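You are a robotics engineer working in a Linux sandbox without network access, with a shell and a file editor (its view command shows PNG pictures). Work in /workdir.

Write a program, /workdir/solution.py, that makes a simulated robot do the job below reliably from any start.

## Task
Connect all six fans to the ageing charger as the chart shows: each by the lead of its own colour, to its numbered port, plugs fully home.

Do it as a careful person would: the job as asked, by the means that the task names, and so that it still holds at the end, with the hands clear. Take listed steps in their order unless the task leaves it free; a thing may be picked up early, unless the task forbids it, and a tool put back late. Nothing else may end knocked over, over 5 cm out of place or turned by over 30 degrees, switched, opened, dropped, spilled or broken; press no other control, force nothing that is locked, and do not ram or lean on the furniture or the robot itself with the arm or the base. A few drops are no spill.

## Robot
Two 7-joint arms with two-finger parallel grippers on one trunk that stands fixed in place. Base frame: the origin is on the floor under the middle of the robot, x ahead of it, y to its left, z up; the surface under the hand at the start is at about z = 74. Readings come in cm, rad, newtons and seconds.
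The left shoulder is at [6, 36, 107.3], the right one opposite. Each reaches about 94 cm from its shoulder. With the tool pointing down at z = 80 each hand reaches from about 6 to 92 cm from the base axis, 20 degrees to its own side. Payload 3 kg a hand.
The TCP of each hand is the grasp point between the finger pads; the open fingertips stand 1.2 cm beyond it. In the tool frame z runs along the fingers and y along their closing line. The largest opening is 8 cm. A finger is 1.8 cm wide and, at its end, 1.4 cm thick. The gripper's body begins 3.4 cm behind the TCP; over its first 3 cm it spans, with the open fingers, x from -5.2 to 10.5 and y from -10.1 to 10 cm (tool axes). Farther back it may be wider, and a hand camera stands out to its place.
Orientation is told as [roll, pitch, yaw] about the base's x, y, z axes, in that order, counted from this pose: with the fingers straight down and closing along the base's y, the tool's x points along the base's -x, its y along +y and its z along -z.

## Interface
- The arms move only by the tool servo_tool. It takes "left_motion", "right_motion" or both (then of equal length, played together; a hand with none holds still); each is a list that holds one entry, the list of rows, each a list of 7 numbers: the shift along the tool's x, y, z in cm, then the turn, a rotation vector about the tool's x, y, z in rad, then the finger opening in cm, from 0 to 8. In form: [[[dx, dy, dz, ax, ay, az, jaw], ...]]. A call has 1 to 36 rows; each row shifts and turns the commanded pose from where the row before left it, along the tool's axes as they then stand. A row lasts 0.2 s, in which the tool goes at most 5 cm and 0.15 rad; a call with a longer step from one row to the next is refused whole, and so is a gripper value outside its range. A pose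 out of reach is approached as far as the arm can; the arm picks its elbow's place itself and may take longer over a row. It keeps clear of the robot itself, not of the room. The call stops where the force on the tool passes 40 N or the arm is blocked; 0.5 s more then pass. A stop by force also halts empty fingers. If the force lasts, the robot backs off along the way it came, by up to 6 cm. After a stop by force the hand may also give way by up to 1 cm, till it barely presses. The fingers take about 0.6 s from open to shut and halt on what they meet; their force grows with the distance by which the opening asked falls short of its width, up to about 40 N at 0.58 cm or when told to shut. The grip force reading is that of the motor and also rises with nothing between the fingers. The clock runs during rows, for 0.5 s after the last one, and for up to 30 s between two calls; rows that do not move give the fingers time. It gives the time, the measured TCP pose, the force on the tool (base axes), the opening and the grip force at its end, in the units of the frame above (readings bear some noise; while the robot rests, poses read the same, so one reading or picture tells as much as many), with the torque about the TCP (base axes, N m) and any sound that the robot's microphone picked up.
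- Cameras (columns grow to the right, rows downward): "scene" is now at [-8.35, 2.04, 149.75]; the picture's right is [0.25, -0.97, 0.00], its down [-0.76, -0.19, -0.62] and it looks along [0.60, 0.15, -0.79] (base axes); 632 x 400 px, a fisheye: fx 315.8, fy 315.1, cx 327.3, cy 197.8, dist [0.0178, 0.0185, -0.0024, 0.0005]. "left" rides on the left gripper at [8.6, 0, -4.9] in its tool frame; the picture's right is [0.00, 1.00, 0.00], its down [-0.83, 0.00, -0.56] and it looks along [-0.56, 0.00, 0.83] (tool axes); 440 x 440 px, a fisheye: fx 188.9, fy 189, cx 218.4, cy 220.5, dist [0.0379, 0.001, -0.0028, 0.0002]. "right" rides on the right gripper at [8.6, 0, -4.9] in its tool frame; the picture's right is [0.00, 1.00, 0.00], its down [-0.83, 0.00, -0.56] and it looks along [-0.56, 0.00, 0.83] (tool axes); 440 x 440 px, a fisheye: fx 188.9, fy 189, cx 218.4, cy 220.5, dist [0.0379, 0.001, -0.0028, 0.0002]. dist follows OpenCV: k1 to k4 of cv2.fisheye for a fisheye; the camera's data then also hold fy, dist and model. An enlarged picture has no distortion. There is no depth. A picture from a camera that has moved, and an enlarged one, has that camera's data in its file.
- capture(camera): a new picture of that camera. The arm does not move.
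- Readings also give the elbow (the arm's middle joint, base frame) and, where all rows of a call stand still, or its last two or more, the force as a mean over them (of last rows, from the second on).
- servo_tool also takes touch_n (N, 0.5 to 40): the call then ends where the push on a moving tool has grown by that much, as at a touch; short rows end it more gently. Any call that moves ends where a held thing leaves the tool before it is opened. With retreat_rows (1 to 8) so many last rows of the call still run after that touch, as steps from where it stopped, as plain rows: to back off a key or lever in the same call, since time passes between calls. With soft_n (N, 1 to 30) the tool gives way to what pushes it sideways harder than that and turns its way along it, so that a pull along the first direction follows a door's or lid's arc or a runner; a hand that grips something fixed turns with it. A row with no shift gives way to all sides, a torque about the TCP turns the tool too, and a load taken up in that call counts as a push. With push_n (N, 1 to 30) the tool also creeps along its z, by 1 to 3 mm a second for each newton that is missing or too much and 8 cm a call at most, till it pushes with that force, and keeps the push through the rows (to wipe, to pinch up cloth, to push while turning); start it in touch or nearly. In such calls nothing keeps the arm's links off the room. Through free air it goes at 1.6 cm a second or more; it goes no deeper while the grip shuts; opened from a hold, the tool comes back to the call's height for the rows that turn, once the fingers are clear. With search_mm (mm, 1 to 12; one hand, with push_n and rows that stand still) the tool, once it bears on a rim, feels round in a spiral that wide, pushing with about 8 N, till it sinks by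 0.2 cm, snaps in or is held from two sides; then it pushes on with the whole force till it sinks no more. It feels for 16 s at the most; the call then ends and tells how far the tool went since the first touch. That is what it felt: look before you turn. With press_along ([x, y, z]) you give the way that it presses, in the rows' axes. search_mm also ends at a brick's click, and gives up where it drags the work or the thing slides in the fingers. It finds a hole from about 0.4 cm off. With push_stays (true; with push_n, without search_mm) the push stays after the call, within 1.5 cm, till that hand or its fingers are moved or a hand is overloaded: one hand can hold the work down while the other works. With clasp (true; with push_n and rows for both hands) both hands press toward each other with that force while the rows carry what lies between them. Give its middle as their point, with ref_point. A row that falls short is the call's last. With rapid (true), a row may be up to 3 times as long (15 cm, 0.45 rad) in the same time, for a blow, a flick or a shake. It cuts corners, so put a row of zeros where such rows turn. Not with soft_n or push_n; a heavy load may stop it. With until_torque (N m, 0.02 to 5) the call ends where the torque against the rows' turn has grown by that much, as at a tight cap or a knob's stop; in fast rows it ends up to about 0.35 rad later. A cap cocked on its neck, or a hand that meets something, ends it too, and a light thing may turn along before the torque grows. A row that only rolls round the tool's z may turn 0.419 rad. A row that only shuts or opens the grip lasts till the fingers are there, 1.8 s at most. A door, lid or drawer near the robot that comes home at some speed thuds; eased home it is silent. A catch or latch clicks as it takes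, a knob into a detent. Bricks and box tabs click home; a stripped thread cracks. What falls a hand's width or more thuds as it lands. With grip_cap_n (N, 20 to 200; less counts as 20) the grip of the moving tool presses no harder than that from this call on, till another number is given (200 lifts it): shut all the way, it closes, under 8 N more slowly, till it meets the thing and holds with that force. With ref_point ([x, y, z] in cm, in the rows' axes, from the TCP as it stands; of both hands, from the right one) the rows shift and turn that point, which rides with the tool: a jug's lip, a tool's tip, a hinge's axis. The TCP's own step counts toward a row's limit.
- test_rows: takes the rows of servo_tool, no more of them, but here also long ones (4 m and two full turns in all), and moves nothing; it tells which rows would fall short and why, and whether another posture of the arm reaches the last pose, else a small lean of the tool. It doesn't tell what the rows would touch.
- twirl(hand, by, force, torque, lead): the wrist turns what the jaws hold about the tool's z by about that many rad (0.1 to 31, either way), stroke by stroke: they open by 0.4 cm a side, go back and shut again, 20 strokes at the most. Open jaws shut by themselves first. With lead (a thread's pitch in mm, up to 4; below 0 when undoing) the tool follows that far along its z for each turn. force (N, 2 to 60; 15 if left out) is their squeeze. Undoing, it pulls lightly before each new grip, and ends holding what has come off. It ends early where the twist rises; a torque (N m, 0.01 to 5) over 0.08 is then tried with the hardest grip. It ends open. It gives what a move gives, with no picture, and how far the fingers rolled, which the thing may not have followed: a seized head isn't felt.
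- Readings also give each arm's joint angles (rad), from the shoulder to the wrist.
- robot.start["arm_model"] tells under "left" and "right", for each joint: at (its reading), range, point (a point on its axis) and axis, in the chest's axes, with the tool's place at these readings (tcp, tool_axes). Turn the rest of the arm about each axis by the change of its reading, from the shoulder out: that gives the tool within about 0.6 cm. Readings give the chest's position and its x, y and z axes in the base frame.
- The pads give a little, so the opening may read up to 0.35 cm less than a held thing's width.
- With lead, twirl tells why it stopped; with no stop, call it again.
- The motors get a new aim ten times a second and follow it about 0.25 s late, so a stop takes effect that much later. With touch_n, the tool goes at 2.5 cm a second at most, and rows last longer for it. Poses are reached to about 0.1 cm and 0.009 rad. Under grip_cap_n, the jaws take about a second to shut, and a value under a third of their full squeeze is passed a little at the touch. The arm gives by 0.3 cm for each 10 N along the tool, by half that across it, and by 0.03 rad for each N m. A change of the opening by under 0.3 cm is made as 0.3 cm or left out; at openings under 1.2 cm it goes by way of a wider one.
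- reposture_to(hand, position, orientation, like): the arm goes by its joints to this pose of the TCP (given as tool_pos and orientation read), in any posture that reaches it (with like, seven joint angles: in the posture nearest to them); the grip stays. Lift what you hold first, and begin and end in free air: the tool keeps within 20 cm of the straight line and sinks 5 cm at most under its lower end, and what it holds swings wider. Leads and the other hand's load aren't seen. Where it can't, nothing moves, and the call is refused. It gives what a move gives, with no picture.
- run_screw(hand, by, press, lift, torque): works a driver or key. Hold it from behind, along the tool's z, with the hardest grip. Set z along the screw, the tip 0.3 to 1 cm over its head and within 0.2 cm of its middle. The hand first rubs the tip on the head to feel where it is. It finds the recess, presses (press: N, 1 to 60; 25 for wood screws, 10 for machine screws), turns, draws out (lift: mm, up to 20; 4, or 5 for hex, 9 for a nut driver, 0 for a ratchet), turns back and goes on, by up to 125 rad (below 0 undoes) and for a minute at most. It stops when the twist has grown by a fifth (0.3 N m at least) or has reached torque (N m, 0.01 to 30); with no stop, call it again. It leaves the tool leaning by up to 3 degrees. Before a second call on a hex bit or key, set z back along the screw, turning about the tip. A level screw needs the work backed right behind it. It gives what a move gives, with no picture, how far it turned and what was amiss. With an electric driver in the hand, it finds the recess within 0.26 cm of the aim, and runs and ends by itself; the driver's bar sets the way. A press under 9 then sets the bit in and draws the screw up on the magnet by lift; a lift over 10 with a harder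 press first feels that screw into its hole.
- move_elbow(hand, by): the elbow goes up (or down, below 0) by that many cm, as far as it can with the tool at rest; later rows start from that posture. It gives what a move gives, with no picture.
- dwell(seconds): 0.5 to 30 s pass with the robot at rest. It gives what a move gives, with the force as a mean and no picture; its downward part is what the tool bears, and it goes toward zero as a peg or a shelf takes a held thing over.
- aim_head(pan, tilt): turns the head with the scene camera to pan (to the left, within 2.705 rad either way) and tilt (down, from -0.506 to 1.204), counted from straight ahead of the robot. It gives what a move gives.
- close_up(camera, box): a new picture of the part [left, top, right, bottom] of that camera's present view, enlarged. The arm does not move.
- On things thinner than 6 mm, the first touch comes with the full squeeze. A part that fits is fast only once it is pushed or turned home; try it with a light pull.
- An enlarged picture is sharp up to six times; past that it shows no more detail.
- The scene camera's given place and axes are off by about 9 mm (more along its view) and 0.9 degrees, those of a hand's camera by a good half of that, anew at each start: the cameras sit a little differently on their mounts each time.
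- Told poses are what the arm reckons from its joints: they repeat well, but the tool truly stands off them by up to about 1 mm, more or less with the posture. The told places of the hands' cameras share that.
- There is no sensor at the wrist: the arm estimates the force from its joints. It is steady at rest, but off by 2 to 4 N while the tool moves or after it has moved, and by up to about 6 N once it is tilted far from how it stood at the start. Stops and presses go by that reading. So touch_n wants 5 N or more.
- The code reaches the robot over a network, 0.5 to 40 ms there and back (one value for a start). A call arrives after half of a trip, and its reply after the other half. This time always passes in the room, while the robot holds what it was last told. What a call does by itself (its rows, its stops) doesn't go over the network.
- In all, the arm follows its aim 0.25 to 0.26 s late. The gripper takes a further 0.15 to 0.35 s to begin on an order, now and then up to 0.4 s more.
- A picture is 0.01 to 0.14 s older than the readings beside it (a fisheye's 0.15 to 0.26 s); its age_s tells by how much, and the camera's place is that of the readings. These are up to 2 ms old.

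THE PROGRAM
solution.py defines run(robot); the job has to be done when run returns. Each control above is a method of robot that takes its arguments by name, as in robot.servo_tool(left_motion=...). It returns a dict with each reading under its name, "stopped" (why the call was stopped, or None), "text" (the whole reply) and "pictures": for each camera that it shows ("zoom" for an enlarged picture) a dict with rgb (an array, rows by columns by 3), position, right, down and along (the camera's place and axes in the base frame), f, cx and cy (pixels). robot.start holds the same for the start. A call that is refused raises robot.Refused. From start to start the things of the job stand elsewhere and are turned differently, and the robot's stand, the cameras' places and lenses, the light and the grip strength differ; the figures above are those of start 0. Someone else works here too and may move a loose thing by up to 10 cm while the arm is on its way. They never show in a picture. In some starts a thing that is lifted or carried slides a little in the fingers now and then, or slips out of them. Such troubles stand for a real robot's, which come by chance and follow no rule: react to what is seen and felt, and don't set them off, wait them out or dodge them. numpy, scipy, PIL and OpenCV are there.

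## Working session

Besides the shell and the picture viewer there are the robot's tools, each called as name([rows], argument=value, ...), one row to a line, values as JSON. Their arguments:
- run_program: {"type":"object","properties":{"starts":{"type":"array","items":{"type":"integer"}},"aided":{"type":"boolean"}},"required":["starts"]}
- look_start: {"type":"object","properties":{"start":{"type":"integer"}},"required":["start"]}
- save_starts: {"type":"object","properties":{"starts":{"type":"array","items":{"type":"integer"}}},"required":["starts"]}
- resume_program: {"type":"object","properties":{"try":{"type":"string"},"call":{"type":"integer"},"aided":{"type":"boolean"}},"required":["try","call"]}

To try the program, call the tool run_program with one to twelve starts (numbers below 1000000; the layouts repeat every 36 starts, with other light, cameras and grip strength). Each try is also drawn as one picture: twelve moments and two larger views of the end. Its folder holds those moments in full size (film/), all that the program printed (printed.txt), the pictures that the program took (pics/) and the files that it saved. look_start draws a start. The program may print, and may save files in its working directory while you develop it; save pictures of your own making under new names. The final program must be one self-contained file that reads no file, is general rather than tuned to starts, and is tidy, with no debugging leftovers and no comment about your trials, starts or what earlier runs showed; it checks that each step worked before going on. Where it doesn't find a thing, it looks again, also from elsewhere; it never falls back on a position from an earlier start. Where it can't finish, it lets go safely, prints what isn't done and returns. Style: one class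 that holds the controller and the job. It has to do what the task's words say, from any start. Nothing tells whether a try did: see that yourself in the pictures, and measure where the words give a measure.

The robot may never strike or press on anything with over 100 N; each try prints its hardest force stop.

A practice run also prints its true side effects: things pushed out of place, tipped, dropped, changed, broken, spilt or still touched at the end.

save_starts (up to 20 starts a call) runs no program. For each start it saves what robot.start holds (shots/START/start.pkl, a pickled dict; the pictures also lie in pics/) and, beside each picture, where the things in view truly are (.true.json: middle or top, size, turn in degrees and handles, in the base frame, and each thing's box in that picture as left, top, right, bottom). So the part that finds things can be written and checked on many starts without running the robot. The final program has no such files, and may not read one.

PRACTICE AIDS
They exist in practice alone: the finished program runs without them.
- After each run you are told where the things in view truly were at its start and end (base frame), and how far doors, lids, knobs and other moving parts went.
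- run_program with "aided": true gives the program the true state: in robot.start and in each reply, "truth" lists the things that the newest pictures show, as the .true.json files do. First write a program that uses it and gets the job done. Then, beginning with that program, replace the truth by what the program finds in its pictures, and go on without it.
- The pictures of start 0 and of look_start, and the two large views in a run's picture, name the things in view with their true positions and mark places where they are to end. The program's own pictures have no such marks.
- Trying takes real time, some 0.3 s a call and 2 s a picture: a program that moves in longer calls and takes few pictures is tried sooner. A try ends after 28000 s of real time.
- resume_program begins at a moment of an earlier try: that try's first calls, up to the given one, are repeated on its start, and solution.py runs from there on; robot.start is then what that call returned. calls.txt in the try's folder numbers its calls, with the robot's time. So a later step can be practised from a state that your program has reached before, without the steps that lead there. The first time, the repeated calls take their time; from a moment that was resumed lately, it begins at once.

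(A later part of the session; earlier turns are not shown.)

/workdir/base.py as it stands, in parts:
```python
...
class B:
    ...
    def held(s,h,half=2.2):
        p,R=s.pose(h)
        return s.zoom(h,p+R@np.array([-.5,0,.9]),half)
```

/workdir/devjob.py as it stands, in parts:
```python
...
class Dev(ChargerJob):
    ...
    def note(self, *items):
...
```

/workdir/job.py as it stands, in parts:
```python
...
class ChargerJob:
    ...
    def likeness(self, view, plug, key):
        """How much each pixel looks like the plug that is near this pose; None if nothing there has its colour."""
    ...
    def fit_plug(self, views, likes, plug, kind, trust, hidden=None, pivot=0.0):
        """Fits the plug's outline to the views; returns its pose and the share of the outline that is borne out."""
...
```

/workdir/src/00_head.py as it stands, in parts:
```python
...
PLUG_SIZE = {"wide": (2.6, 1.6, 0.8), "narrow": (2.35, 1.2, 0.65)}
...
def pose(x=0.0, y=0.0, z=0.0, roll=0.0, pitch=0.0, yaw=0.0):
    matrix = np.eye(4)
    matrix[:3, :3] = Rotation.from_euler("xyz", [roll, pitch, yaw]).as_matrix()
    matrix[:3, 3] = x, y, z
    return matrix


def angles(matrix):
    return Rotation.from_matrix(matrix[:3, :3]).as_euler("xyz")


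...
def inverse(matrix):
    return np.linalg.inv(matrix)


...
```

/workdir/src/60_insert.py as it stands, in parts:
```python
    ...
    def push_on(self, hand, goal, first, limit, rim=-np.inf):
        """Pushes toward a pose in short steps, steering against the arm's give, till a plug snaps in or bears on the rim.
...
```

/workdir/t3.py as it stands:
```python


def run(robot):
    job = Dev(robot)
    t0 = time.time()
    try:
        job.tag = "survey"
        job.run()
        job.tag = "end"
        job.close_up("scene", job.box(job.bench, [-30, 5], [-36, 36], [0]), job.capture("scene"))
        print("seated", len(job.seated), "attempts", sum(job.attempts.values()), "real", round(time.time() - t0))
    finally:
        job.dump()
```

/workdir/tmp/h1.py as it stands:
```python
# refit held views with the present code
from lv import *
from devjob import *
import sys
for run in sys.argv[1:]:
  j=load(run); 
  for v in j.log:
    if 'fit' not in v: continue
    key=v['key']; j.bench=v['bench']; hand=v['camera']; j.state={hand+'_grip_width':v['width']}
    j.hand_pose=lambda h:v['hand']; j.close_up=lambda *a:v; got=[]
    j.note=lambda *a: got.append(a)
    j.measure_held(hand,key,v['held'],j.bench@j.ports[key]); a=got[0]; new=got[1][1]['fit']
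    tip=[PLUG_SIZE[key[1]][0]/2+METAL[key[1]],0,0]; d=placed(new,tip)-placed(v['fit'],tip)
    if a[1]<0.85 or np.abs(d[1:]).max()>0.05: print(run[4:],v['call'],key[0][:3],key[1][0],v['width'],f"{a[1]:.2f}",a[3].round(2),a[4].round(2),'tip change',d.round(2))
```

```bash
cd /workdir && cat > ed.py <<'E'
def edit(path, *pairs):
    s=open(path).read()
    for a,b in pairs:
        assert s.count(a)==1, (path, a[:70], s.count(a))
        s=s.replace(a,b)
    open(path,'w').write(s)
def between(path,a,b,new):
    s=open(path).read(); i=s.index(a); j=s.index(b,i) if b else len(s)
    open(path,'w').write(s[:i]+new+s[j:])
E
python3 - <<'E'
from ed import *
between('src/60_insert.py',"        like = self.likeness(view, fingers @ held, key)","    def push_on(",'''        best = None, 0.35
        for slide, droop in ((0, 0), (-0.5, 0), (-1, 0), (0, 0.25), (0, -0.25), (0.4, 0)):
            overlap = self.overlap(kind, held) - slide
            pivot = (overlap - PLUG_SIZE[kind][0]) / 2
            guess = fingers @ held @ pose(x=slide + pivot, pitch=droop) @ pose(x=-pivot)
            like = self.likeness(view, guess, key)
            if like is not None and best[1] < 0.85:
                trust = [0.15, 0.05, 0.04, 0.01 if gap < PLUG_SIZE[kind][1] - 0.05 else 0.1, 0.025, np.interp(overlap, [0.5, 1], [0.06, 0.005])]
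                plug, share = self.fit_plug([view], [like], guess, kind, np.array(trust), hidden, pivot)
                if share > best[1] + 0.08:
                    best = inverse(fingers) @ plug, share
        self.note("held", best[1], gap, *((best[0][:3, 3], angles(best[0])) if best[0] is not None else ()), "prior", held[:3, 3], angles(held))
        self.note("keep", dict(held=held, fit=held if best[0] is None else best[0], key=key))
        return best[0], view

''')
E
./build.sh t3.py; PYTHONPATH=$PYTHONPATH:. python3 tmp/h1.py 027_start{10,11,12,14,16,17} 026_start{3,13,6,9} 024_start13 2>&1 | awk '{ if ($6<0.86 || $0 ~ /tip change \[ ?-?(0\.[2-9]|1)/) print }' | cut -c1-150
```

```text
start10 67 whi n 1.08 0.94 [ 1.05 -0.   -0.88] [ 0.   -0.02  0.  ] tip change [-0.2  -0.    0.13]
start11 65 whi n 1.1 0.84 [ 0.77  0.07 -0.92] [ 0.   -0.03 -0.  ] tip change [-0.01  0.    0.01]
start11 325 yel w 1.52 1.00 [ 1.2  -0.   -0.74] [ 0.01 -0.15 -0.01] tip change [-0.67 -0.05  0.45]
start11 522 yel w 1.54 0.94 [ 1.62 -0.21 -0.92] [ 0.    0.   -0.22] tip change [-0.22 -0.56  0.11]
start11 528 yel w 1.54 0.95 [ 1.66 -0.14 -0.76] [ 0.05 -0.21 -0.2 ] tip change [-0.2  -0.45  0.8 ]
start11 566 yel w 1.54 0.68 [ 1.73 -0.19 -0.95] [ 0.08  0.02 -0.1 ] tip change [-0.03 -0.26 -0.01]
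start12 449 blu w 1.54 1.00 [ 1.6   0.   -0.79] [-0.02 -0.22  0.05] tip change [-0.78  0.06  0.68]
start14 325 yel w 1.52 1.00 [ 1.79  0.02 -1.25] [0.01 0.3  0.01] tip change [-0.68  0.02 -1.23]
start16 46 whi n 1.08 0.83 [ 0.76  0.06 -0.98] [-0.   -0.02 -0.  ] tip change [-0.01  0.    0.01]
start16 320 pin w 1.52 1.00 [ 1.21  0.07 -0.74] [ 0.   -0.19 -0.01] tip change [-0.5   0.04  0.34]
start16 430 pin w 1.52 1.00 [ 1.24  0.1  -0.79] [-0.01 -0.12  0.01] tip change [-0.73  0.06  0.49]
start17 135 blu w 1.49 1.00 [ 0.84  0.11 -1.06] [-0.   -0.15  0.01] tip change [-0.39  0.02  0.33]
start17 486 pin w 1.51 0.67 [ 1.86 -0.09 -0.8 ] [ 0.04 -0.05 -0.01] tip change [ 0.02 -0.02 -0.01]
start6 44 pin n 1.12 0.78 [ 0.88  0.04 -0.91] [ 0. -0. -0.] tip change [ 0.   -0.04 -0.  ]
start13 630 whi n 1.11 0.50 [ 0.85 -0.05 -0.84] [ 0.   -0.26 -0.  ] tip change [-0.03  0.    0.64]
```

```bash
cd /workdir && python3 - <<'E'
from ed import *
edit('src/60_insert.py',
 ("        best = None, 0.35\n        for slide, droop in ((0, 0), (-0.5, 0), (-1, 0), (0, 0.25), (0, -0.25), (0.4, 0)):","        best = None, 0.25\n        for slide in (0, -0.5, -1, 0.4):"),
 ('''            overlap = self.overlap(kind, held) - slide
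            pivot = (overlap - PLUG_SIZE[kind][0]) / 2
            guess = fingers @ held @ pose(x=slide + pivot, pitch=droop) @ pose(x=-pivot)
''','''            guess, overlap = fingers @ held @ pose(x=slide), self.overlap(kind, held) - slide
'''),
 ("np.array(trust), hidden, pivot)","np.array(trust), hidden, (overlap - PLUG_SIZE[kind][0]) / 2)"),
 ("best[1] + 0.08","best[1] + 0.15"))
E
./build.sh t3.py; PYTHONPATH=$PYTHONPATH:. python3 tmp/h1.py 027_start{10,11,14} 2>&1 | awk '{ if ($6<0.86 || $0 ~ /tip change \[ ?-?(0\.[2-9]|1)/) print }' | cut -c1-150
```

```text
start10 67 whi n 1.08 0.83 [ 1.26 -0.01 -0.95] [ 0.    0.02 -0.01] tip change [ 0.01 -0.02 -0.01]
start10 397 pin w 1.55 0.79 [ 2.32  0.22 -0.8 ] [-0.05 -0.04  0.13] tip change [0.42 0.38 0.19]
start11 65 whi n 1.1 0.84 [ 0.77  0.07 -0.92] [ 0.   -0.03 -0.  ] tip change [-0.01  0.    0.01]
start11 325 yel w 1.52 1.00 [ 1.2  -0.   -0.74] [ 0.01 -0.15 -0.01] tip change [-0.67 -0.05  0.45]
start11 522 yel w 1.54 0.94 [ 1.62 -0.21 -0.92] [ 0.    0.   -0.22] tip change [-0.22 -0.56  0.11]
start11 528 yel w 1.54 0.80 [ 2.66 -0.21 -0.96] [ 0.03  0.04 -0.12] tip change [ 0.87 -0.36  0.06]
start11 566 yel w 1.54 0.68 [ 1.73 -0.19 -0.95] [ 0.08  0.02 -0.1 ] tip change [-0.03 -0.26 -0.01]
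start14 325 yel w 1.52 0.71 [ 2.19  0.02 -0.72] [ 0.01 -0.09 -0.01] tip change [-0.2  -0.02  0.13]
```

run_program(starts=[11,14,17,16])

```text
start 11: the program ran to its end; ended at 662 s after 481 calls; force stops 0; side effects: none; picture: runs/028_start11/film.png
truly, at the start (base frame, cm): blue charge lead middle [40.9, 30.3, 74.2]; blue wide plug middle [53.5, 24.4, 74.4], turned -107.0 degrees; blue narrow plug middle [54.6, 28.3, 74.4], turned -107.0 degrees; yellow charge lead middle [45.6, 21.6, 74.3]; yellow wide plug middle [58.6, 18.7, 74.4], turned -103.0 degrees; yellow narrow plug middle [59.5, 22.6, 74.4], turned -103.0 degrees; green charge lead middle [44.4, 13.1, 74.2]; green wide plug middle [57.2, 7.6, 74.4], turned -105.0 degrees; green narrow plug middle [58.2, 11.4, 74.4], turned -105.0 degrees; purple charge lead middle [48.5, -1.9, 74.2]; purple wide plug middle [62.4, -0.7, 74.4], turned -93.0 degrees; purple narrow plug middle [62.0, -4.6, 74.4], turned -95.0 degrees; white charge lead middle [46.1, -7.1, 74.3]; white wide plug middle [59.4, -11.7, 74.4], turned -116.0 degrees; white narrow plug middle [57.3, -15.2, 74.4], turned -118.0 degrees; pink charge lead middle [41.2, -28.1, 74.2]
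truly, at the end (base frame, cm): blue charge lead middle [54.6, 18.6, 76.1]; blue wide plug middle [66.7, 6.5, 78.0], turned -91.0 degrees; blue narrow plug middle [66.9, 30.4, 79.0], turned -90.0 degrees; yellow charge lead middle [55.9, 12.1, 76.4]; yellow wide plug middle [66.7, 0.5, 78.0], turned -90.0 degrees; yellow narrow plug middle [66.8, 23.5, 79.0], turned -90.0 degrees; green charge lead middle [53.5, 14.1, 75.8]; green wide plug middle [66.7, 9.5, 78.0], turned -92.0 degrees; green narrow plug middle [66.8, 16.5, 79.0], turned -90.0 degrees; purple charge lead middle [54.9, -7.1, 75.7]; purple wide plug middle [66.7, -5.5, 77.9], turned -92.0 degrees; purple narrow plug middle [66.9, -12.5, 79.0], turned -90.0 degrees; white charge lead middle [54.6, -8.0, 76.0]; white wide plug middle [66.7, 3.6, 78.0], turned -93.0 degrees; white narrow plug middle [66.9, -19.6, 79.0], turned -90.0 degrees; pink charge lead middle [54.8, -14.7, 76.1]
All six fans are connected as the chart shows.
seated 12 attempts 13 real 981

start 14: the program ran to its end; ended at 532 s after 405 calls; force stops 0; side effects: none; picture: runs/028_start14/film.png
truly, at the start (base frame, cm): blue charge lead middle [43.3, 11.6, 74.2]; blue wide plug middle [57.0, 8.7, 74.4], turned -94.0 degrees; blue narrow plug middle [57.2, 12.7, 74.4], turned -94.0 degrees; yellow charge lead middle [46.1, -1.3, 74.2]; yellow wide plug middle [59.9, 0.5, 74.4], turned -75.0 degrees; yellow narrow plug middle [58.8, 4.4, 74.4], turned -74.0 degrees; green charge lead middle [48.3, -8.2, 74.3]; green wide plug middle [61.6, -12.1, 74.4], turned -98.0 degrees; green narrow plug middle [62.1, -8.1, 74.4], turned -98.0 degrees; purple charge lead middle [46.5, -20.0, 74.2]; purple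 wide plug middle [60.3, -18.1, 74.4], turned -91.0 degrees; purple narrow plug middle [60.3, -22.1, 74.4], turned -91.0 degrees; white charge lead middle [44.5, -30.5, 74.3]; white wide plug middle [57.7, -25.9, 74.4], turned -83.0 degrees; white narrow plug middle [58.3, -29.7, 74.4], turned -78.0 degrees; pink charge lead middle [51.1, -29.5, 74.3]
truly, at the end (base frame, cm): blue charge lead middle [54.6, 2.4, 76.2]; blue wide plug middle [66.7, -8.4, 78.0], turned -93.0 degrees; blue narrow plug middle [66.9, 15.5, 79.0], turned -90.0 degrees; yellow charge lead middle [54.7, -1.6, 76.3]; yellow wide plug middle [66.7, -14.5, 78.0], turned -92.0 degrees; yellow narrow plug middle [66.9, 8.5, 79.0], turned -90.0 degrees; green charge lead middle [53.4, -1.5, 75.8]; green wide plug middle [66.7, -5.4, 78.0], turned -92.0 degrees; green narrow plug middle [66.7, 1.5, 79.0], turned -90.0 degrees; purple charge lead middle [53.7, -25.9, 75.6]; purple wide plug middle [66.7, -20.6, 78.0], turned -87.0 degrees; purple narrow plug middle [66.9, -27.5, 79.0], turned -90.0 degrees; white charge lead middle [55.1, -22.2, 75.9]; white wide plug middle [66.7, -11.4, 78.0], turned -91.0 degrees; white narrow plug middle [66.9, -34.4, 79.0], turned -90.0 degrees; pink charge lead middle [54.7, -29.7, 76.2]
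All six fans are connected as the chart shows.
seated 12 attempts 13 real 844

start 17: the program ran to its end; ended at 652 s after 484 calls; force stops 0; side effects: none; picture: runs/028_start17/film.png
truly, at the start (base frame, cm): blue charge lead middle [37.3, 18.9, 74.1]; blue wide plug middle [50.7, 22.6, 74.4], turned -66.0 degrees; blue narrow plug middle [49.1, 26.3, 74.4], turned -66.0 degrees; yellow charge lead middle [46.6, 16.9, 74.2]; yellow wide plug middle [60.3, 19.8, 74.4], turned -70.0 degrees; yellow narrow plug middle [58.9, 23.5, 74.4], turned -70.0 degrees; green charge lead middle [48.9, 7.4, 74.2]; green wide plug middle [62.0, 2.6, 74.4], turned -102.0 degrees; green narrow plug middle [62.8, 6.6, 74.4], turned -102.0 degrees; purple charge lead middle [48.8, -7.0, 74.2]; purple wide plug middle [61.9, -2.1, 74.4], turned -78.0 degrees; purple narrow plug middle [62.7, -6.0, 74.4], turned -80.0 degrees; white charge lead middle [49.1, -5.9, 74.3]; white wide plug middle [61.1, -12.8, 74.4], turned -125.0 degrees; white narrow plug middle [58.8, -16.0, 74.4], turned -125.0 degrees; pink charge lead middle [45.0, -19.5, 74.2]
truly, at the end (base frame, cm): blue charge lead middle [54.5, 18.4, 76.2]; blue wide plug middle [66.7, 6.5, 78.0], turned -90.0 degrees; blue narrow plug middle [66.7, 30.4, 79.0], turned -90.0 degrees; yellow charge lead middle [54.5, 12.2, 76.2]; yellow wide plug middle [66.7, 0.5, 78.0], turned -91.0 degrees; yellow narrow plug middle [66.9, 23.4, 79.0], turned -90.0 degrees; green charge lead middle [53.5, 12.5, 75.8]; green wide plug middle [66.8, 9.5, 78.0], turned -90.0 degrees; green narrow plug middle [66.9, 16.5, 79.0], turned -90.0 degrees; purple charge lead middle [53.7, -8.9, 75.7];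 purple wide plug middle [66.7, -5.6, 78.0], turned -86.0 degrees; purple narrow plug middle [66.9, -12.6, 79.0], turned -90.0 degrees; white charge lead middle [55.8, -10.6, 76.4]; white wide plug middle [66.7, 3.5, 78.0], turned -91.0 degrees; white narrow plug middle [66.9, -19.4, 79.0], turned -90.0 degrees; pink charge lead middle [54.7, -14.6, 76.3]
All six fans are connected as the chart shows.
seated 12 attempts 16 real 1031

start 16: the program ran to its end; ended at 660 s after 497 calls; force stops 0; side effects: none; picture: runs/028_start16/film.png
truly, at the start (base frame, cm): blue charge lead middle [47.5, 18.4, 74.2]; blue wide plug middle [61.3, 16.6, 74.4], turned -89.0 degrees; blue narrow plug middle [61.2, 20.6, 74.4], turned -89.0 degrees; yellow charge lead middle [47.7, -0.3, 74.3]; yellow wide plug middle [61.2, 3.1, 74.4], turned -70.0 degrees; yellow narrow plug middle [59.6, 6.8, 74.4], turned -68.0 degrees; green charge lead middle [46.5, 0.2, 74.3]; green wide plug middle [58.8, -6.3, 74.4], turned -109.0 degrees; green narrow plug middle [60.0, -2.8, 74.4], turned -107.0 degrees; purple charge lead middle [45.0, -12.3, 74.2]; purple wide plug middle [58.9, -14.1, 74.4], turned -106.0 degrees; purple narrow plug middle [57.7, -17.9, 74.4], turned -106.0 degrees; white charge lead middle [46.4, -26.0, 74.2]; white wide plug middle [60.1, -23.6, 74.4], turned -88.0 degrees; white narrow plug middle [60.2, -27.6, 74.4], turned -88.0 degrees; pink charge lead middle [48.0, -43.4, 74.2]
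truly, at the end (base frame, cm): blue charge lead middle [54.6, 8.6, 76.2]; blue wide plug middle [66.7, -3.5, 78.0], turned -90.0 degrees; blue narrow plug middle [66.9, 20.5, 79.0], turned -90.0 degrees; yellow charge lead middle [54.7, 1.8, 76.0]; yellow wide plug middle [66.7, -9.5, 78.0], turned -92.0 degrees; yellow narrow plug middle [66.9, 13.5, 79.0], turned -90.0 degrees; green charge lead middle [53.7, 2.0, 75.9]; green wide plug middle [66.7, -0.5, 78.0], turned -90.0 degrees; green narrow plug middle [66.9, 6.6, 79.0], turned -90.0 degrees; purple charge lead middle [53.5, -19.3, 75.6]; purple wide plug middle [66.7, -15.5, 78.0], turned -90.0 degrees; purple narrow plug middle [66.8, -22.5, 78.9], turned -91.0 degrees; white charge lead middle [54.6, -18.4, 76.0]; white wide plug middle [66.7, -6.5, 78.0], turned -89.0 degrees; white narrow plug middle [66.9, -29.6, 79.0], turned -90.0 degrees; pink charge lead middle [54.7, -24.7, 76.2]
All six fans are connected as the chart shows.
seated 12 attempts 15 real 1034
```

```bash
cd /workdir && ls && wc -l src/*.py && python3 brief.py 11 14 17 16 2>&1 | head -100
```

```text
ba0.py
base.py
body.py
brief.py
build.sh
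dev.py
devjob.py
devtail.py
ed.py
job.py
lv.py
mkres.py
mv.py
pics
runs
shots
show.py
solution.py
src
start0
t1.py
t2.py
t3.py
t4.py
t5.py
tmp
   81 src/00_head.py
  187 src/10_arms.py
  187 src/20_survey.py
  166 src/30_find.py
  127 src/40_fit.py
  236 src/50_grasp.py
  182 src/60_insert.py
  131 src/70_job.py
 1297 total
## 028_start11
#182 blue W L s0.97 @-14.5 22.3 0.4 rpy 0.0 0.0 -0.2 | g 2.8 -0.5 0.4 INDIRECT anchor -26 34 18 w1.50 | lay -10.7 26.7 -0.4 [#199 stop row 10 touch 7]
#350 blue W L s1.00 @-10.1 26.3 0.4 rpy -0.0 0.0 -0.1 | g -0.0 -1.8 0.1 w1.52 | h s0.96 1.77 -0.81 rpy 0.00 -0.04 0.01 | p -0.39 -0.10 33N FAIL [press bluw 0.07 snap] 
     #403 seat purple w s1.00 -0.08 -0.05 -0.01 -0.03 0.17 [press purw 0.06] [press pinw 0.05] [press grew 0.07]
## 028_start14
#328 pink W R s0.97 @-4.4 -22.6 0.4 rpy 0.0 0.0 -0.7 | g 3.3 -1.8 0.1 INDIRECT skew0.6 anchor -10 -19 6 entry 0.0 -2.0 w0.41 | lay -8.8 -23.8 0.1
## 028_start17
#131 blue W L s1.00 @-17.3 20.6 0.4 rpy 0.0 0.0 0.4 | g 2.8 -0.5 0.4 INDIRECT anchor -33 14 16 w1.49 | lay -13.4 27.2 0.6 [#148 stop row 10 touch 7]
#202 purple N R s1.00 @-5.3 -7.3 0.4 rpy 0.0 0.0 -0.2 | g 2.7 -0.4 0.4 [#214 stop row 5 ( touch 7] down 0.09 0.00 0.41
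#218 purple N R s1.00 @-5.3 -7.3 0.4 rpy -0.1 0.0 -0.2 | g 3.6 -7.0 0.1 INDIRECT skew0.1 anchor -23 -9 18 entry -0.0 -0.5 [#235 stop row 6 ( touch 7] down 0.01 0.03 0.28
#239 purple N R s1.00 @-5.3 -7.3 0.4 rpy 0.0 0.0 -0.1 | g 5.4 -3.0 0.1 INDIRECT anchor -23 -8 18 entry 0.0 -0.5 w0.16 | lay -9.9 -14.6 -0.5
#354 yellow W L s0.89 @-7.7 17.7 0.4 rpy 0.1 0.0 0.4 | g -0.0 -1.8 0.1 entry 0.0 0.5 w1.51 | h s1.00 1.79 -0.99 rpy 0.00 -0.01 0.05 | p -0.27 -0.10 33N FAIL [press yelw 0.06 snap]
#400 blue W L s1.00 @-13.1 27.3 0.4 rpy 0.0 0.0 0.7 | g -0.0 -1.8 0.1 w1.51 | h s1.00 1.87 -0.95 rpy 0.00 -0.02 -0.01 | p -0.30 -0.19 30N FAIL [press bluw 0.04 snap]
## 028_start16
#235 yellow W L s0.95 @-4.2 10.8 0.4 rpy 0.0 0.0 1.0 | g 3.4 -5.0 0.1 INDIRECT skew-0.4 anchor -16 10 14 entry -0.5 -0.5 w0.20 unhook-4.5 | lay -11.9 2.5 -0.9
#314 white W R s0.85 @-7.9 -15.5 0.4 rpy -0.0 0.0 -0.0 | g -0.0 -1.8 0.1 entry 0.0 -2.0 w1.52 unhook-4.5 | h s1.00 1.50 -0.74 rpy -0.00 -0.10 0.02 | lay -9.7 -15.5 -0.0
#342 white W R s0.96 @-7.8 -15.5 0.4 rpy -0.0 0.0 -0.1 | g 2.0 -0.5 0.1 INDIRECT anchor -25 -19 18 entry -0.0 -1.0 w1.52 | lay -7.5 -19.0 0.0
#368 white W R s0.97 @-6.9 -19.1 0.4 rpy -0.0 0.0 -0.3 | g -0.0 -1.8 0.1 w1.52 | h s0.94 1.76 -0.81 rpy 0.01 -0.01 0.01 | p -0.44 -0.32 30N FAIL [press whiw 0.06 snap]
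#407 pink W R s1.00 @-9.0 -26.8 0.5 rpy -0.0 0.0 0.4 | g -0.0 -1.8 0.1 w1.52 | h s1.00 1.79 -0.82 rpy 0.00 -0.00 0.02 | p -0.39 -0.26 31N FAIL [press pinw -0.69 snap] [press grew -0.72] [#483 fell short right [-0.478 -0.183 -0.003] [ 0.004 -0.003 -0.003] [-0.2 -0.7 -]
```

```bash
cd /workdir && cat src/00_head.py src/10_arms.py src/20_survey.py
```

```text
"""Connects six fans to the ageing charger, as the chart behind it shows.

Lengths are in cm. Poses are 4 x 4 matrices with x ahead, y to the left and z up:
the bench's origin lies on the table under the middle of the charger's face, a hand's at its
TCP, a port's in its mouth and a plug's in the middle of its body, with x toward the metal.
"""
import collections
import functools
import itertools

import cv2
import numpy as np
from scipy import ndimage
from scipy.optimize import least_squares, linear_sum_assignment
from scipy.spatial.transform import Rotation

HANDS = ("left", "right")
SIDE = {"left": 1, "right": -1}
TOOL_AXES = np.diag([-1.0, 1.0, -1.0])
TABLE_Z = 74.0
FINGER_TIP, FINGER_WIDTH, FINGER_THICKNESS, PAD_TOP = 1.2, 1.8, 1.65, 0.6
ENDS = ("wide", "narrow")
PLUG_SIZE = {"wide": (2.6, 1.6, 0.8), "narrow": (2.35, 1.2, 0.65)}
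ROUNDING = 0.15
METAL = {"wide": 0.9, "narrow": 0.65}
RECESS = {"wide": 0.0, "narrow": 0.15}
LEAD_COLOURS = {"blue": (0.8, 1.3, 1.85), "yellow": (2.4, 2.0, 0.58), "green": (0.8, 1.55, 1.1),
                "purple": (1.38, 1.02, 1.7), "white": (2.5, 2.35, 2.2), "pink": (2.2, 1.33, 1.5)}
COLOURS = tuple(LEAD_COLOURS)
BARE, ITSELF, UNSEEN = -1, -2, -3
PORT_SIZE = {"wide": (1.33, 0.58), "narrow": (0.96, 0.38)}
CHARGER_PORTS = [(0.0, y, 4.0) for y in (7.5, 4.5, 1.5, -1.5, -4.5, -7.5)]
FAN_PORTS = [(0.0, y, 5.0) for y in (28.5, 21.5, 14.5, -14.5, -21.5, -28.5)]
CHART_X = 15.0
DIGITS = ("15982 99993 24994 02995 02996 01898 01899 01799", "49960 99794 98395 22594 02980 18920 49854 69999",
          "49961 99695 33496 00993 11497 79199 59799 17994", "18981 29991 39891 58593 86593 98896 66798 00295",
          "99992 89662 79651 69796 23198 79289 59798 16884", "48861 88694 98152 99772 79797 79298 59698 17994")
HEAD_VIEWS = ((0.0, 0.8), (0.3, 0.75), (-0.3, 0.75), (0.0, 0.55), (0.0, 1.0))
CHARGER_VIEWS = ((23, -0.2, 0.7), (18, 0.4, 0.65), (15, -0.2, 1.0), (18, -0.9, 0.65), (27, -0.3, 0.8), (21, 0.1, 0.55), (30, 0, 0.7))
RACK_VIEWS = ((17, 0, 0.6), (20, -0.3, 0.6), (14, 0.2, 0.7))
WRIST_REACH = 70.5
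SAFE_HEIGHT, CARRY_HEIGHT, LAY_HEIGHT = 10.5, 8.0, 1.4
STILL = 4
CELL = 0.12
LOW_TIP, HIGH_TIP = 0.12, 0.42
REAR_HOLD = -1.8
ATTEMPTS, ROUNDS = 16, 12


def pose(x=0.0, y=0.0, z=0.0, roll=0.0, pitch=0.0, yaw=0.0):
    matrix = np.eye(4)
    matrix[:3, :3] = Rotation.from_euler("xyz", [roll, pitch, yaw]).as_matrix()
    matrix[:3, 3] = x, y, z
    return matrix


def angles(matrix):
    return Rotation.from_matrix(matrix[:3, :3]).as_euler("xyz")


def placed(matrix, points):
    return np.asarray(points, float) @ matrix[:3, :3].T + matrix[:3, 3]


def inverse(matrix):
    return np.linalg.inv(matrix)


def lifted(matrix, height):
    """The pose, raised to at least that height over the table."""
    return pose(z=max(0, TABLE_Z + height - matrix[2, 3])) @ matrix


def levelled(matrix, height):
    """The pose, set upright at that height over the table."""
    return pose(*matrix[:2, 3], TABLE_Z + height, yaw=angles(matrix)[2])


def grid(*axes):
    return np.stack(np.meshgrid(*axes, indexing="ij"), -1)


class ChargerJob:
    def __init__(self, robot):
        self.robot = robot
        self.state = robot.start
        self.aim = {hand: self.hand_pose(hand) for hand in HANDS}
        self.jaw = {hand: 8.0 for hand in HANDS}
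        self.snapped = self.in_doubt = False
        self.shoulders = {hand: np.add(robot.start["chest position"], robot.start["arm_model"][hand]["point"][0]) for hand in HANDS}
        self.lens = {hand: robot.start["pictures"][hand] for hand in HANDS}
        self.mount = {hand: inverse(self.aim[hand]) @ self.told_pose(self.lens[hand]) for hand in HANDS}
        self.mount_error = {camera: np.eye(4) for camera in HANDS + ("scene",)}
        self.balance = {camera: np.ones(3, np.float32) for camera in self.mount_error}
        self.bench = None
        self.benches = {}
        self.ports = {}
        self.plugs = {}
        self.seated = set()
        self.barred = collections.defaultdict(list)
        self.attempts = collections.Counter()
        self.missed = collections.defaultdict(list)
        self.awkward = collections.defaultdict(list)
        self.presses = collections.Counter()
        self.slack = {}
        self.chart = {}
        self.active = None

    # ---------------------------------------------------------------- arms

    def call(self, control, **arguments):
        self.state = getattr(self.robot, control)(**arguments)
        self.snapped |= "snap" in str(self.state.get("heard"))
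        self.in_doubt |= "pop" in str(self.state.get("heard"))
        return self.state["stopped"]

    def hand_pose(self, hand):
        return pose(*self.state[hand + "_tool_pos"], *self.state[hand + "_orientation"])

    def force(self, hand):
        return np.array(self.state[hand + "_ft_force"])

    def rows(self, hand, targets, step, turn):
        here, rows = self.aim[hand].copy(), []
        for target in targets:
            shift = target[:3, 3] - here[:3, 3]
            spin = Rotation.from_matrix(here[:3, :3].T @ target[:3, :3]).as_rotvec()
            count = int(max(1, np.ceil(np.linalg.norm(shift) / step), np.ceil(np.linalg.norm(spin) / turn)))
            axes = here[:3, :3]
            for _ in range(count):
                rows.append([*(TOOL_AXES @ axes.T @ shift / count), *(TOOL_AXES @ spin / count), self.jaw[hand]])
                axes = axes @ Rotation.from_rotvec(spin / count).as_matrix()
            here = target
        return [[float(value) for value in row] for row in rows]

    def move(self, hand, *targets, jaw=None, step=4.8, turn=0.145, settle=0, pressing=False, **options):
        """Moves through the poses; returns why it was stopped, or None."""
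        if jaw is not None:
            self.jaw[hand] = float(np.clip(jaw, 0, 8))
        rows = self.rows(hand, targets, step, turn) + [[0.0] * 6 + [self.jaw[hand]]] * settle
        for first in range(0, len(rows), 36):
            stopped = self.call("servo_tool", **{hand + "_motion": [rows[first:first + 36]]}, **options)
            if stopped:
                if "blocked" in stopped:
                    self.call("move_elbow", hand=hand, by=20)
                self.aim[hand] = self.hand_pose(hand)
                return stopped
        if targets:
            self.aim[hand] = targets[-1]
        if pressing or self.arrived(hand):
            return None
        self.call("dwell", seconds=1)
        if self.arrived(hand):
            return None
        self.note("fell short", hand, (inverse(self.aim[hand]) @ self.hand_pose(hand))[:3, 3], angles(inverse(self.aim[hand]) @ self.hand_pose(hand)), self.force(hand))
        self.aim[hand] = self.hand_pose(hand)
        return "fell short"

    def arrived(self, hand):
        off = inverse(self.aim[hand]) @ self.hand_pose(hand)
        return np.linalg.norm(off[:3, 3]) < 0.5 and np.linalg.norm(angles(off)) < 0.04

    def overreach(self, hand, target):
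        """By how much the wrist would have to go beyond its easy reach for this pose."""
        x, y, z = placed(inverse(target), self.shoulders[hand]) - [0, 0, 20.7]
        return np.hypot(np.hypot(x, y) - 8.8, z) - WRIST_REACH

    def wrist_turns(self, hand, target):
        """Whether the last joint's range allows this heading of the hand."""
        x, y, _ = target[:3, 3] - self.shoulders[hand]
        return -3.0 < (angles(target)[2] - np.arctan2(y, x)) * SIDE[hand] < 1.9

    def within_reach(self, hand, target):
        """The pose, drawn toward the arm's own side of the trunk as far as its reach asks."""
        while self.overreach(hand, target) > 0 and target[0, 3] > 30:
            target = pose(-0.4, 0.2 * SIDE[hand]) @ target
        return target

    def set_jaw(self, hand, opening):
        self.move(hand, jaw=opening, settle=1, pressing=True)
        return self.state[hand + "_grip_width"]

    def ease_open(self, hand, opening):
        """Opens the fingers in small steps; returns why they were stopped, or None."""
        width = self.state[hand + "_grip_width"]
        for step in np.linspace(width, opening, max(1, int((opening - width) / 0.45)) + 1)[1:]:
            if stopped := self.move(hand, jaw=step, settle=1, pressing=True):
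                return stopped
        return None

    def raised(self, hand, height):
        return lifted(self.aim[hand], height)

    def park(self, hand):
        self.move(hand, self.raised(hand, 17), pose(44, 47 * SIDE[hand], TABLE_Z + 26))
        if self.active == hand:
            self.active = None

    def use(self, hand):
        if self.active not in (None, hand):
            self.park(self.active)
        self.active = hand
        self.bench = self.benches.get(hand, self.bench)

    # ---------------------------------------------------------------- cameras

    @staticmethod
    def told_pose(picture):
        matrix = np.eye(4)
        axes = np.array([picture["right"], picture["down"], picture["along"]], float).T
        matrix[:3, :3] = Rotation.from_matrix(axes).as_matrix()
        matrix[:3, 3] = picture["position"]
        return matrix

    def as_view(self, camera, picture):
        view = dict(picture, camera=camera, told=self.told_pose(picture))
        view["pose"] = view["told"] @ self.mount_error[camera]
        if camera in HANDS:
            view["hand"] = view["told"] @ inverse(self.mount[camera])
        return view

    def capture(self, camera):
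        return self.as_view(camera, self.robot.capture(camera=camera)["pictures"][camera])

    def close_up(self, camera, points, whole=None):
        """An enlarged view of the part of the room that holds these points."""
        if whole is None:
            whole = dict(self.lens[camera], pose=self.hand_pose(camera) @ self.mount[camera] @ self.mount_error[camera])
        pixels = self.project(whole, np.reshape(points, (-1, 3)))
        size = np.array(whole["rgb"].shape[1::-1])
        low = np.clip(np.floor(pixels.min(0)), 0, size - 24)
        high = np.clip(np.ceil(pixels.max(0)), low + 23, size - 1)
        reply = self.robot.close_up(camera=camera, box=[int(value) for value in (*low, *high)])
        return self.as_view(camera, reply["pictures"]["zoom"])

    @staticmethod
    def project(view, points):
        local = (np.asarray(points, float) - view["pose"][:3, 3]) @ view["pose"][:3, :3]
        if view.get("model") == "fisheye":
            across = np.maximum(np.linalg.norm(local[..., :2], axis=-1), 1e-9)
            angle = np.arctan2(across, local[..., 2])
            scale = angle * np.polyval([*view["dist"][::-1], 1], angle ** 2) / across
        else:
            scale = 1 / np.maximum(local[..., 2], 1e-3)
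        return local[..., :2] * scale[..., None] * [view["f"], view.get("fy", view["f"])] + [view["cx"], view["cy"]]

    @staticmethod
    def on_plane(view, pixels, point, normal):
        """Where the rays through these pixels of an enlarged view meet a plane."""
        pixels = np.asarray(pixels, float)
        local = np.concatenate([(pixels - [view["cx"], view["cy"]]) / view["f"], np.ones_like(pixels[..., :1])], -1)
        rays, origin = local @ view["pose"][:3, :3].T, view["pose"][:3, 3]
        return origin + rays * (((point - origin) @ normal) / (rays @ normal))[..., None]

    @staticmethod
    def sample(image, pixels, outside=0.0):
        pixels = np.asarray(pixels, np.float32)
        flat = pixels.reshape(-1, pixels.shape[-2], 2)
        values = cv2.remap(image, flat[..., 0], flat[..., 1], cv2.INTER_LINEAR, borderValue=(outside,) * 3)
        return values.reshape(pixels.shape[:-1] + image.shape[2:])

    def seen_at(self, view, points, image=None, outside=0.0):
        image = view["rgb"].astype(np.float32) if image is None else image
        return self.sample(image, self.project(view, points), outside)

    @staticmethod
    def box(frame, xs, ys, zs):
        return placed(frame, grid(xs, ys, zs).reshape(-1, 3))

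    # ---------------------------------------------------------------- the bench

    def find_racks(self, view):
        """The bench's rough pose, from the two wooden racks either side of the charger."""
        xs, ys, cell = np.arange(25, 115, 0.5), np.arange(-70, 70, 0.5), 0.5
        rgb = self.seen_at(view, grid(xs, ys, [TABLE_Z + 3.0])[:, :, 0]) + 4
        red, green, blue = np.moveaxis(rgb, -1, 0)
        wood = ((blue < 0.52 * red) & (green < 0.8 * red) & (green > 0.5 * red)).astype(np.float32)
        offsets = grid(np.arange(-25, 25.1, cell), np.arange(-45, 45.1, cell), [0.0])[:, :, 0]
        best = (0.15, None)
        for yaw in np.radians(np.arange(-24, 25, 2)):
            ahead, aside, _ = np.moveaxis(np.abs(placed(pose(x=-4.5) @ pose(yaw=-yaw), offsets)), -1, 0)
            racks = (ahead < 7.5) & (aside > 10.5) & (aside < 32.5)
            around = (ahead < 12) & (aside < 37) & ~racks
            template = (racks / racks.sum() - around / around.sum()).astype(np.float32)
            score = cv2.filter2D(wood, -1, template, borderType=cv2.BORDER_CONSTANT)
            i, j = np.unravel_index(score.argmax(), score.shape)
            if score[i, j] > best[0]:
                best = (score[i, j], pose(xs[i], ys[j], TABLE_Z, yaw=yaw))
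        return best[1]

    @staticmethod
    def dark_marks(bright, size, share):
        """Label picture and boxes (left, top, width, height, area) of the marks darker than their ground."""
        ground = cv2.morphologyEx(cv2.GaussianBlur(bright, (0, 0), 1), cv2.MORPH_CLOSE, np.ones((size, size)))
        _, labels, boxes, _ = cv2.connectedComponentsWithStats((bright < share * ground).astype(np.uint8))
        return labels, boxes

    @staticmethod
    def match_colours(samples):
        """Names six samples of colour after the leads, each name once."""
        def tints(colours):
            logs = np.log(np.array(colours, float) + 0.05)
            logs -= logs.mean(0)
            logs -= logs.mean(1, keepdims=True)
            return logs / np.linalg.norm(logs)

        gaps = np.linalg.norm(tints(samples)[:, None] - tints(list(LEAD_COLOURS.values())), axis=2)
        return [COLOURS[index] for index in linear_sum_assignment(gaps ** 2)[1]]

    def read_chart(self, view):
        """The port number for each colour: each ruled line of the chart joins a swatch to a digit."""
        cell = 0.06
        points = placed(self.bench @ pose(x=CHART_X), grid([0.0], np.arange(26, -26, -cell), np.arange(36, 4, -cell))[0])
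        rgb = np.ascontiguousarray(self.seen_at(view, points).transpose(1, 0, 2))
        labels, boxes = self.dark_marks(rgb.mean(2), 31, 0.7)
        lines = sorted((box for box in boxes if 7 < box[2] * cell < 14 and box[3] * cell < 0.9), key=lambda box: box[1])
        swatches, glyphs = [], []
        for left, top, width, height, _ in lines:
            row, column = top + height // 2, int(left - 1.31 * width)
            digits = [(index, box) for index, box in enumerate(boxes) if 0.1 < (box[0] - left - width) / width < 0.5
                      and abs(box[1] + box[3] / 2 - row) * cell < 0.9 and 1.5 < box[3] * cell < 3.5]
            if len(digits) == 1 and column > 10:
                index, (x, y, w, h, _) = digits[0]
                glyphs.append(cv2.resize((labels[y:y + h, x:x + w] == index).astype(np.float32), (5, 8), interpolation=cv2.INTER_AREA).ravel())
                swatches.append(np.median(rgb[row - 8:row + 8, column - 10:column + 10], (0, 1)))
        if len(glyphs) != len(COLOURS):
            return None
        patterns = [[int(level) for level in digit.replace(" ", "")] for digit in DIGITS]
        likeness = np.corrcoef(glyphs, patterns)[:6, 6:]
        rows, numbers = linear_sum_assignment(-likeness)
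        if likeness[rows, numbers].min() < 0.5:
            return None
        return dict(zip(self.match_colours(swatches), (int(number) + 1 for number in numbers)))

    def find_bench(self):
        """Finds the racks and reads the chart with the head's camera."""
        for pan, tilt in HEAD_VIEWS:
            self.call("aim_head", pan=pan, tilt=tilt)
            view = self.capture("scene")
            self.bench = self.find_racks(view)
            if self.bench is not None:
                self.chart = self.read_chart(self.close_up("scene", self.box(self.bench, [CHART_X], [-24, 24], [6, 34]), view))
                if self.chart:
                    return True
        return False

    def viewpoint(self, hand, point, distance, bearing, elevation, slant=0.6):
        """A pose of the hand whose camera looks at a point, slant radians ahead of the fingers' way."""
        ray = pose(*point, yaw=angles(self.bench)[2] + bearing) @ pose(pitch=elevation)
        eye = ray @ pose(x=-distance, pitch=slant - np.pi / 2)
        return self.within_reach(hand, eye @ pose(*-(self.mount[hand] @ self.mount_error[hand])[:3, 3]))

    def brightness_at(self, view, points):
        return self.seen_at(view, points, view["rgb"].max(2).astype(np.float32), np.nan)

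    def find_port_row(self, view):
        """Where six solid dark slots stand in an even row on the charger's face, from left to right."""
        cell = 0.04
        points = placed(self.bench, grid([0.0], np.arange(16, -16, -cell), np.arange(-2, 10, cell))[0])
        _, boxes = self.dark_marks(np.nan_to_num(self.brightness_at(view, points)), 35, 0.5)
        slots = np.array([(top + height / 2, left + width / 2) for left, top, width, height, area in boxes
                          if 0.9 < height * cell < 1.9 and 0.35 < width * cell < 0.95 and area > 0.7 * width * height])
        best = (0.3, [])
        for first, last in itertools.permutations(slots, 2):
            if 11 < (last[0] - first[0]) * cell < 20:
                gaps = np.linalg.norm(np.linspace(first, last, 6)[:, None] - slots, axis=2) * cell
                if gaps.min(1).max() < best[0]:
                    best = (gaps.min(1).max(), points[tuple(slots[gaps.argmin(1)].astype(int).T)])
        return best[1]

    def find_port(self, view, middle, kind, reach):
        """Looks on the bench's face for a port's dark mouth, within reach (sideways, upward) of a point."""
        cell, rim = 0.01, 8
        frame = pose(*middle, yaw=angles(self.bench)[2])
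        half = np.round(np.array(PORT_SIZE[kind]) / 2 / cell).astype(int)
        span = np.round(np.array(reach) / cell).astype(int)
        ys, zs = (np.arange(-count, count + 1) * cell for count in half + span + rim)
        bright = self.brightness_at(view, placed(frame, grid([0.0], ys, zs)[0]))
        if not np.isfinite(bright).all():
            return None
        beyond = (np.abs(grid(*(np.arange(-count, count + 1) for count in half + rim))) - half).max(-1)
        ring, lining = beyond > 0, (beyond <= 0) & (beyond > -rim)
        template = (ring / ring.sum() - lining / lining.sum()).astype(np.float32)
        score = cv2.matchTemplate(np.log(cv2.GaussianBlur(bright, (0, 0), 1.5) + 20), template, cv2.TM_CCORR)
        shift = np.array(np.unravel_index(score.argmax(), score.shape)) - span
        if score.max() < 0.15 or (np.abs(shift) >= span).any():
            return None
        return placed(frame, [0, *(shift * cell)])

    def adjust(self, hand, sightings):
        """Fits the bench's pose and the camera's seat on the hand to (view, ports, pixels) sightings."""
        def unpack(values):
            return self.bench @ pose(*values[:3], yaw=values[3]), pose(*values[4:10]), values[10:].reshape(-1, 3)

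        def misses(values):
            bench, error, drifts = unpack(values)
            seen = [(self.project(dict(view, pose=view["told"] @ error), placed(bench, ports) + drift) - pixels).ravel() / 0.25
                    for (view, ports, pixels), drift in zip(sightings, drifts)]
            return np.concatenate([values[4:7] / 0.6, values[7:10] / 0.01, [(bench[2, 3] - TABLE_Z) / 0.03], drifts.ravel() / 0.05, *seen])

        fit = least_squares(misses, np.zeros(10 + 3 * len(sightings)), loss="soft_l1", f_scale=2, x_scale="jac")
        self.bench, self.mount_error[hand], _ = unpack(fit.x)
        return np.median(np.abs(fit.fun))

    def sight_ports(self, hand, ports, kind, sightings, *stand):
        """Looks at some ports from one place and, if it sees them, refines the fit; returns the view."""
        ports = np.array(ports)
        self.move(hand, self.viewpoint(hand, placed(self.bench, ports.mean(0)), *stand), jaw=8, settle=STILL)
        margin = 2.0 if sightings else 4.5
        view = self.close_up(hand, placed(self.bench, ports[:, None] + grid([0], [-margin, margin], [-margin, margin]).reshape(-1, 3)))
        guesses = self.find_port_row(view) if kind == "wide" else placed(self.bench, ports)
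        found = [self.find_port(view, guess, kind, (0.5, 0.3)) for guess in guesses]
        seen = [index for index, point in enumerate(found) if point is not None]
        if len(seen) < 0.6 * len(ports):
            return None
        sightings.append((view, ports[seen], self.project(view, [found[index] for index in seen])))
        miss = self.adjust(hand, sightings)
        self.note("calibrate", hand, len(seen), miss, self.bench[:3, 3], angles(self.bench)[2], self.mount_error[hand][:3, 3], angles(self.mount_error[hand]))
        return view if miss < 3 else None

    def calibrate(self, hand):
        """Places the bench and the hand's camera by the ports; returns the colours of the fans on that side."""
        side, sightings = SIDE[hand], []
        self.use(hand)
        for distance, bearing, elevation in CHARGER_VIEWS:
            if len(sightings) < 4:
                self.sight_ports(hand, CHARGER_PORTS, "wide", sightings, distance, bearing * side, elevation)
        if len(sightings) < 3:
            return None
        ports = [port for port in FAN_PORTS if port[1] * side > 0]
        for distance, bearing, elevation in RACK_VIEWS:
            view = self.sight_ports(hand, ports, "narrow", sightings, distance, bearing * side, elevation)
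            if view is not None:
                self.benches[hand] = self.bench
                self.read_table(view)
                tops = [self.box(self.bench @ pose(*port), [0.8, 1.3, 1.8, 2.3], [-0.6, 0, 0.6], [2.1]) for port in ports]
                return list(np.median(self.seen_at(view, np.array(tops)), 1) * self.balance[hand])
        return None

    def survey(self):
        """Finds the port that each plug belongs in."""
        for hand in HANDS:
            self.park(hand)
        if not self.find_bench():
            return False
        fans = []
        for hand in HANDS:
            fans += self.calibrate(hand) or []
        if len(fans) < len(FAN_PORTS):
            return False
        for colour, port in zip(self.match_colours(fans), FAN_PORTS):
            self.ports[colour, "narrow"] = pose(*port)
            self.ports[colour, "wide"] = pose(*CHARGER_PORTS[self.chart[colour] - 1])
        self.note("fans", self.match_colours(fans), np.round(fans), self.chart)
        return True
```

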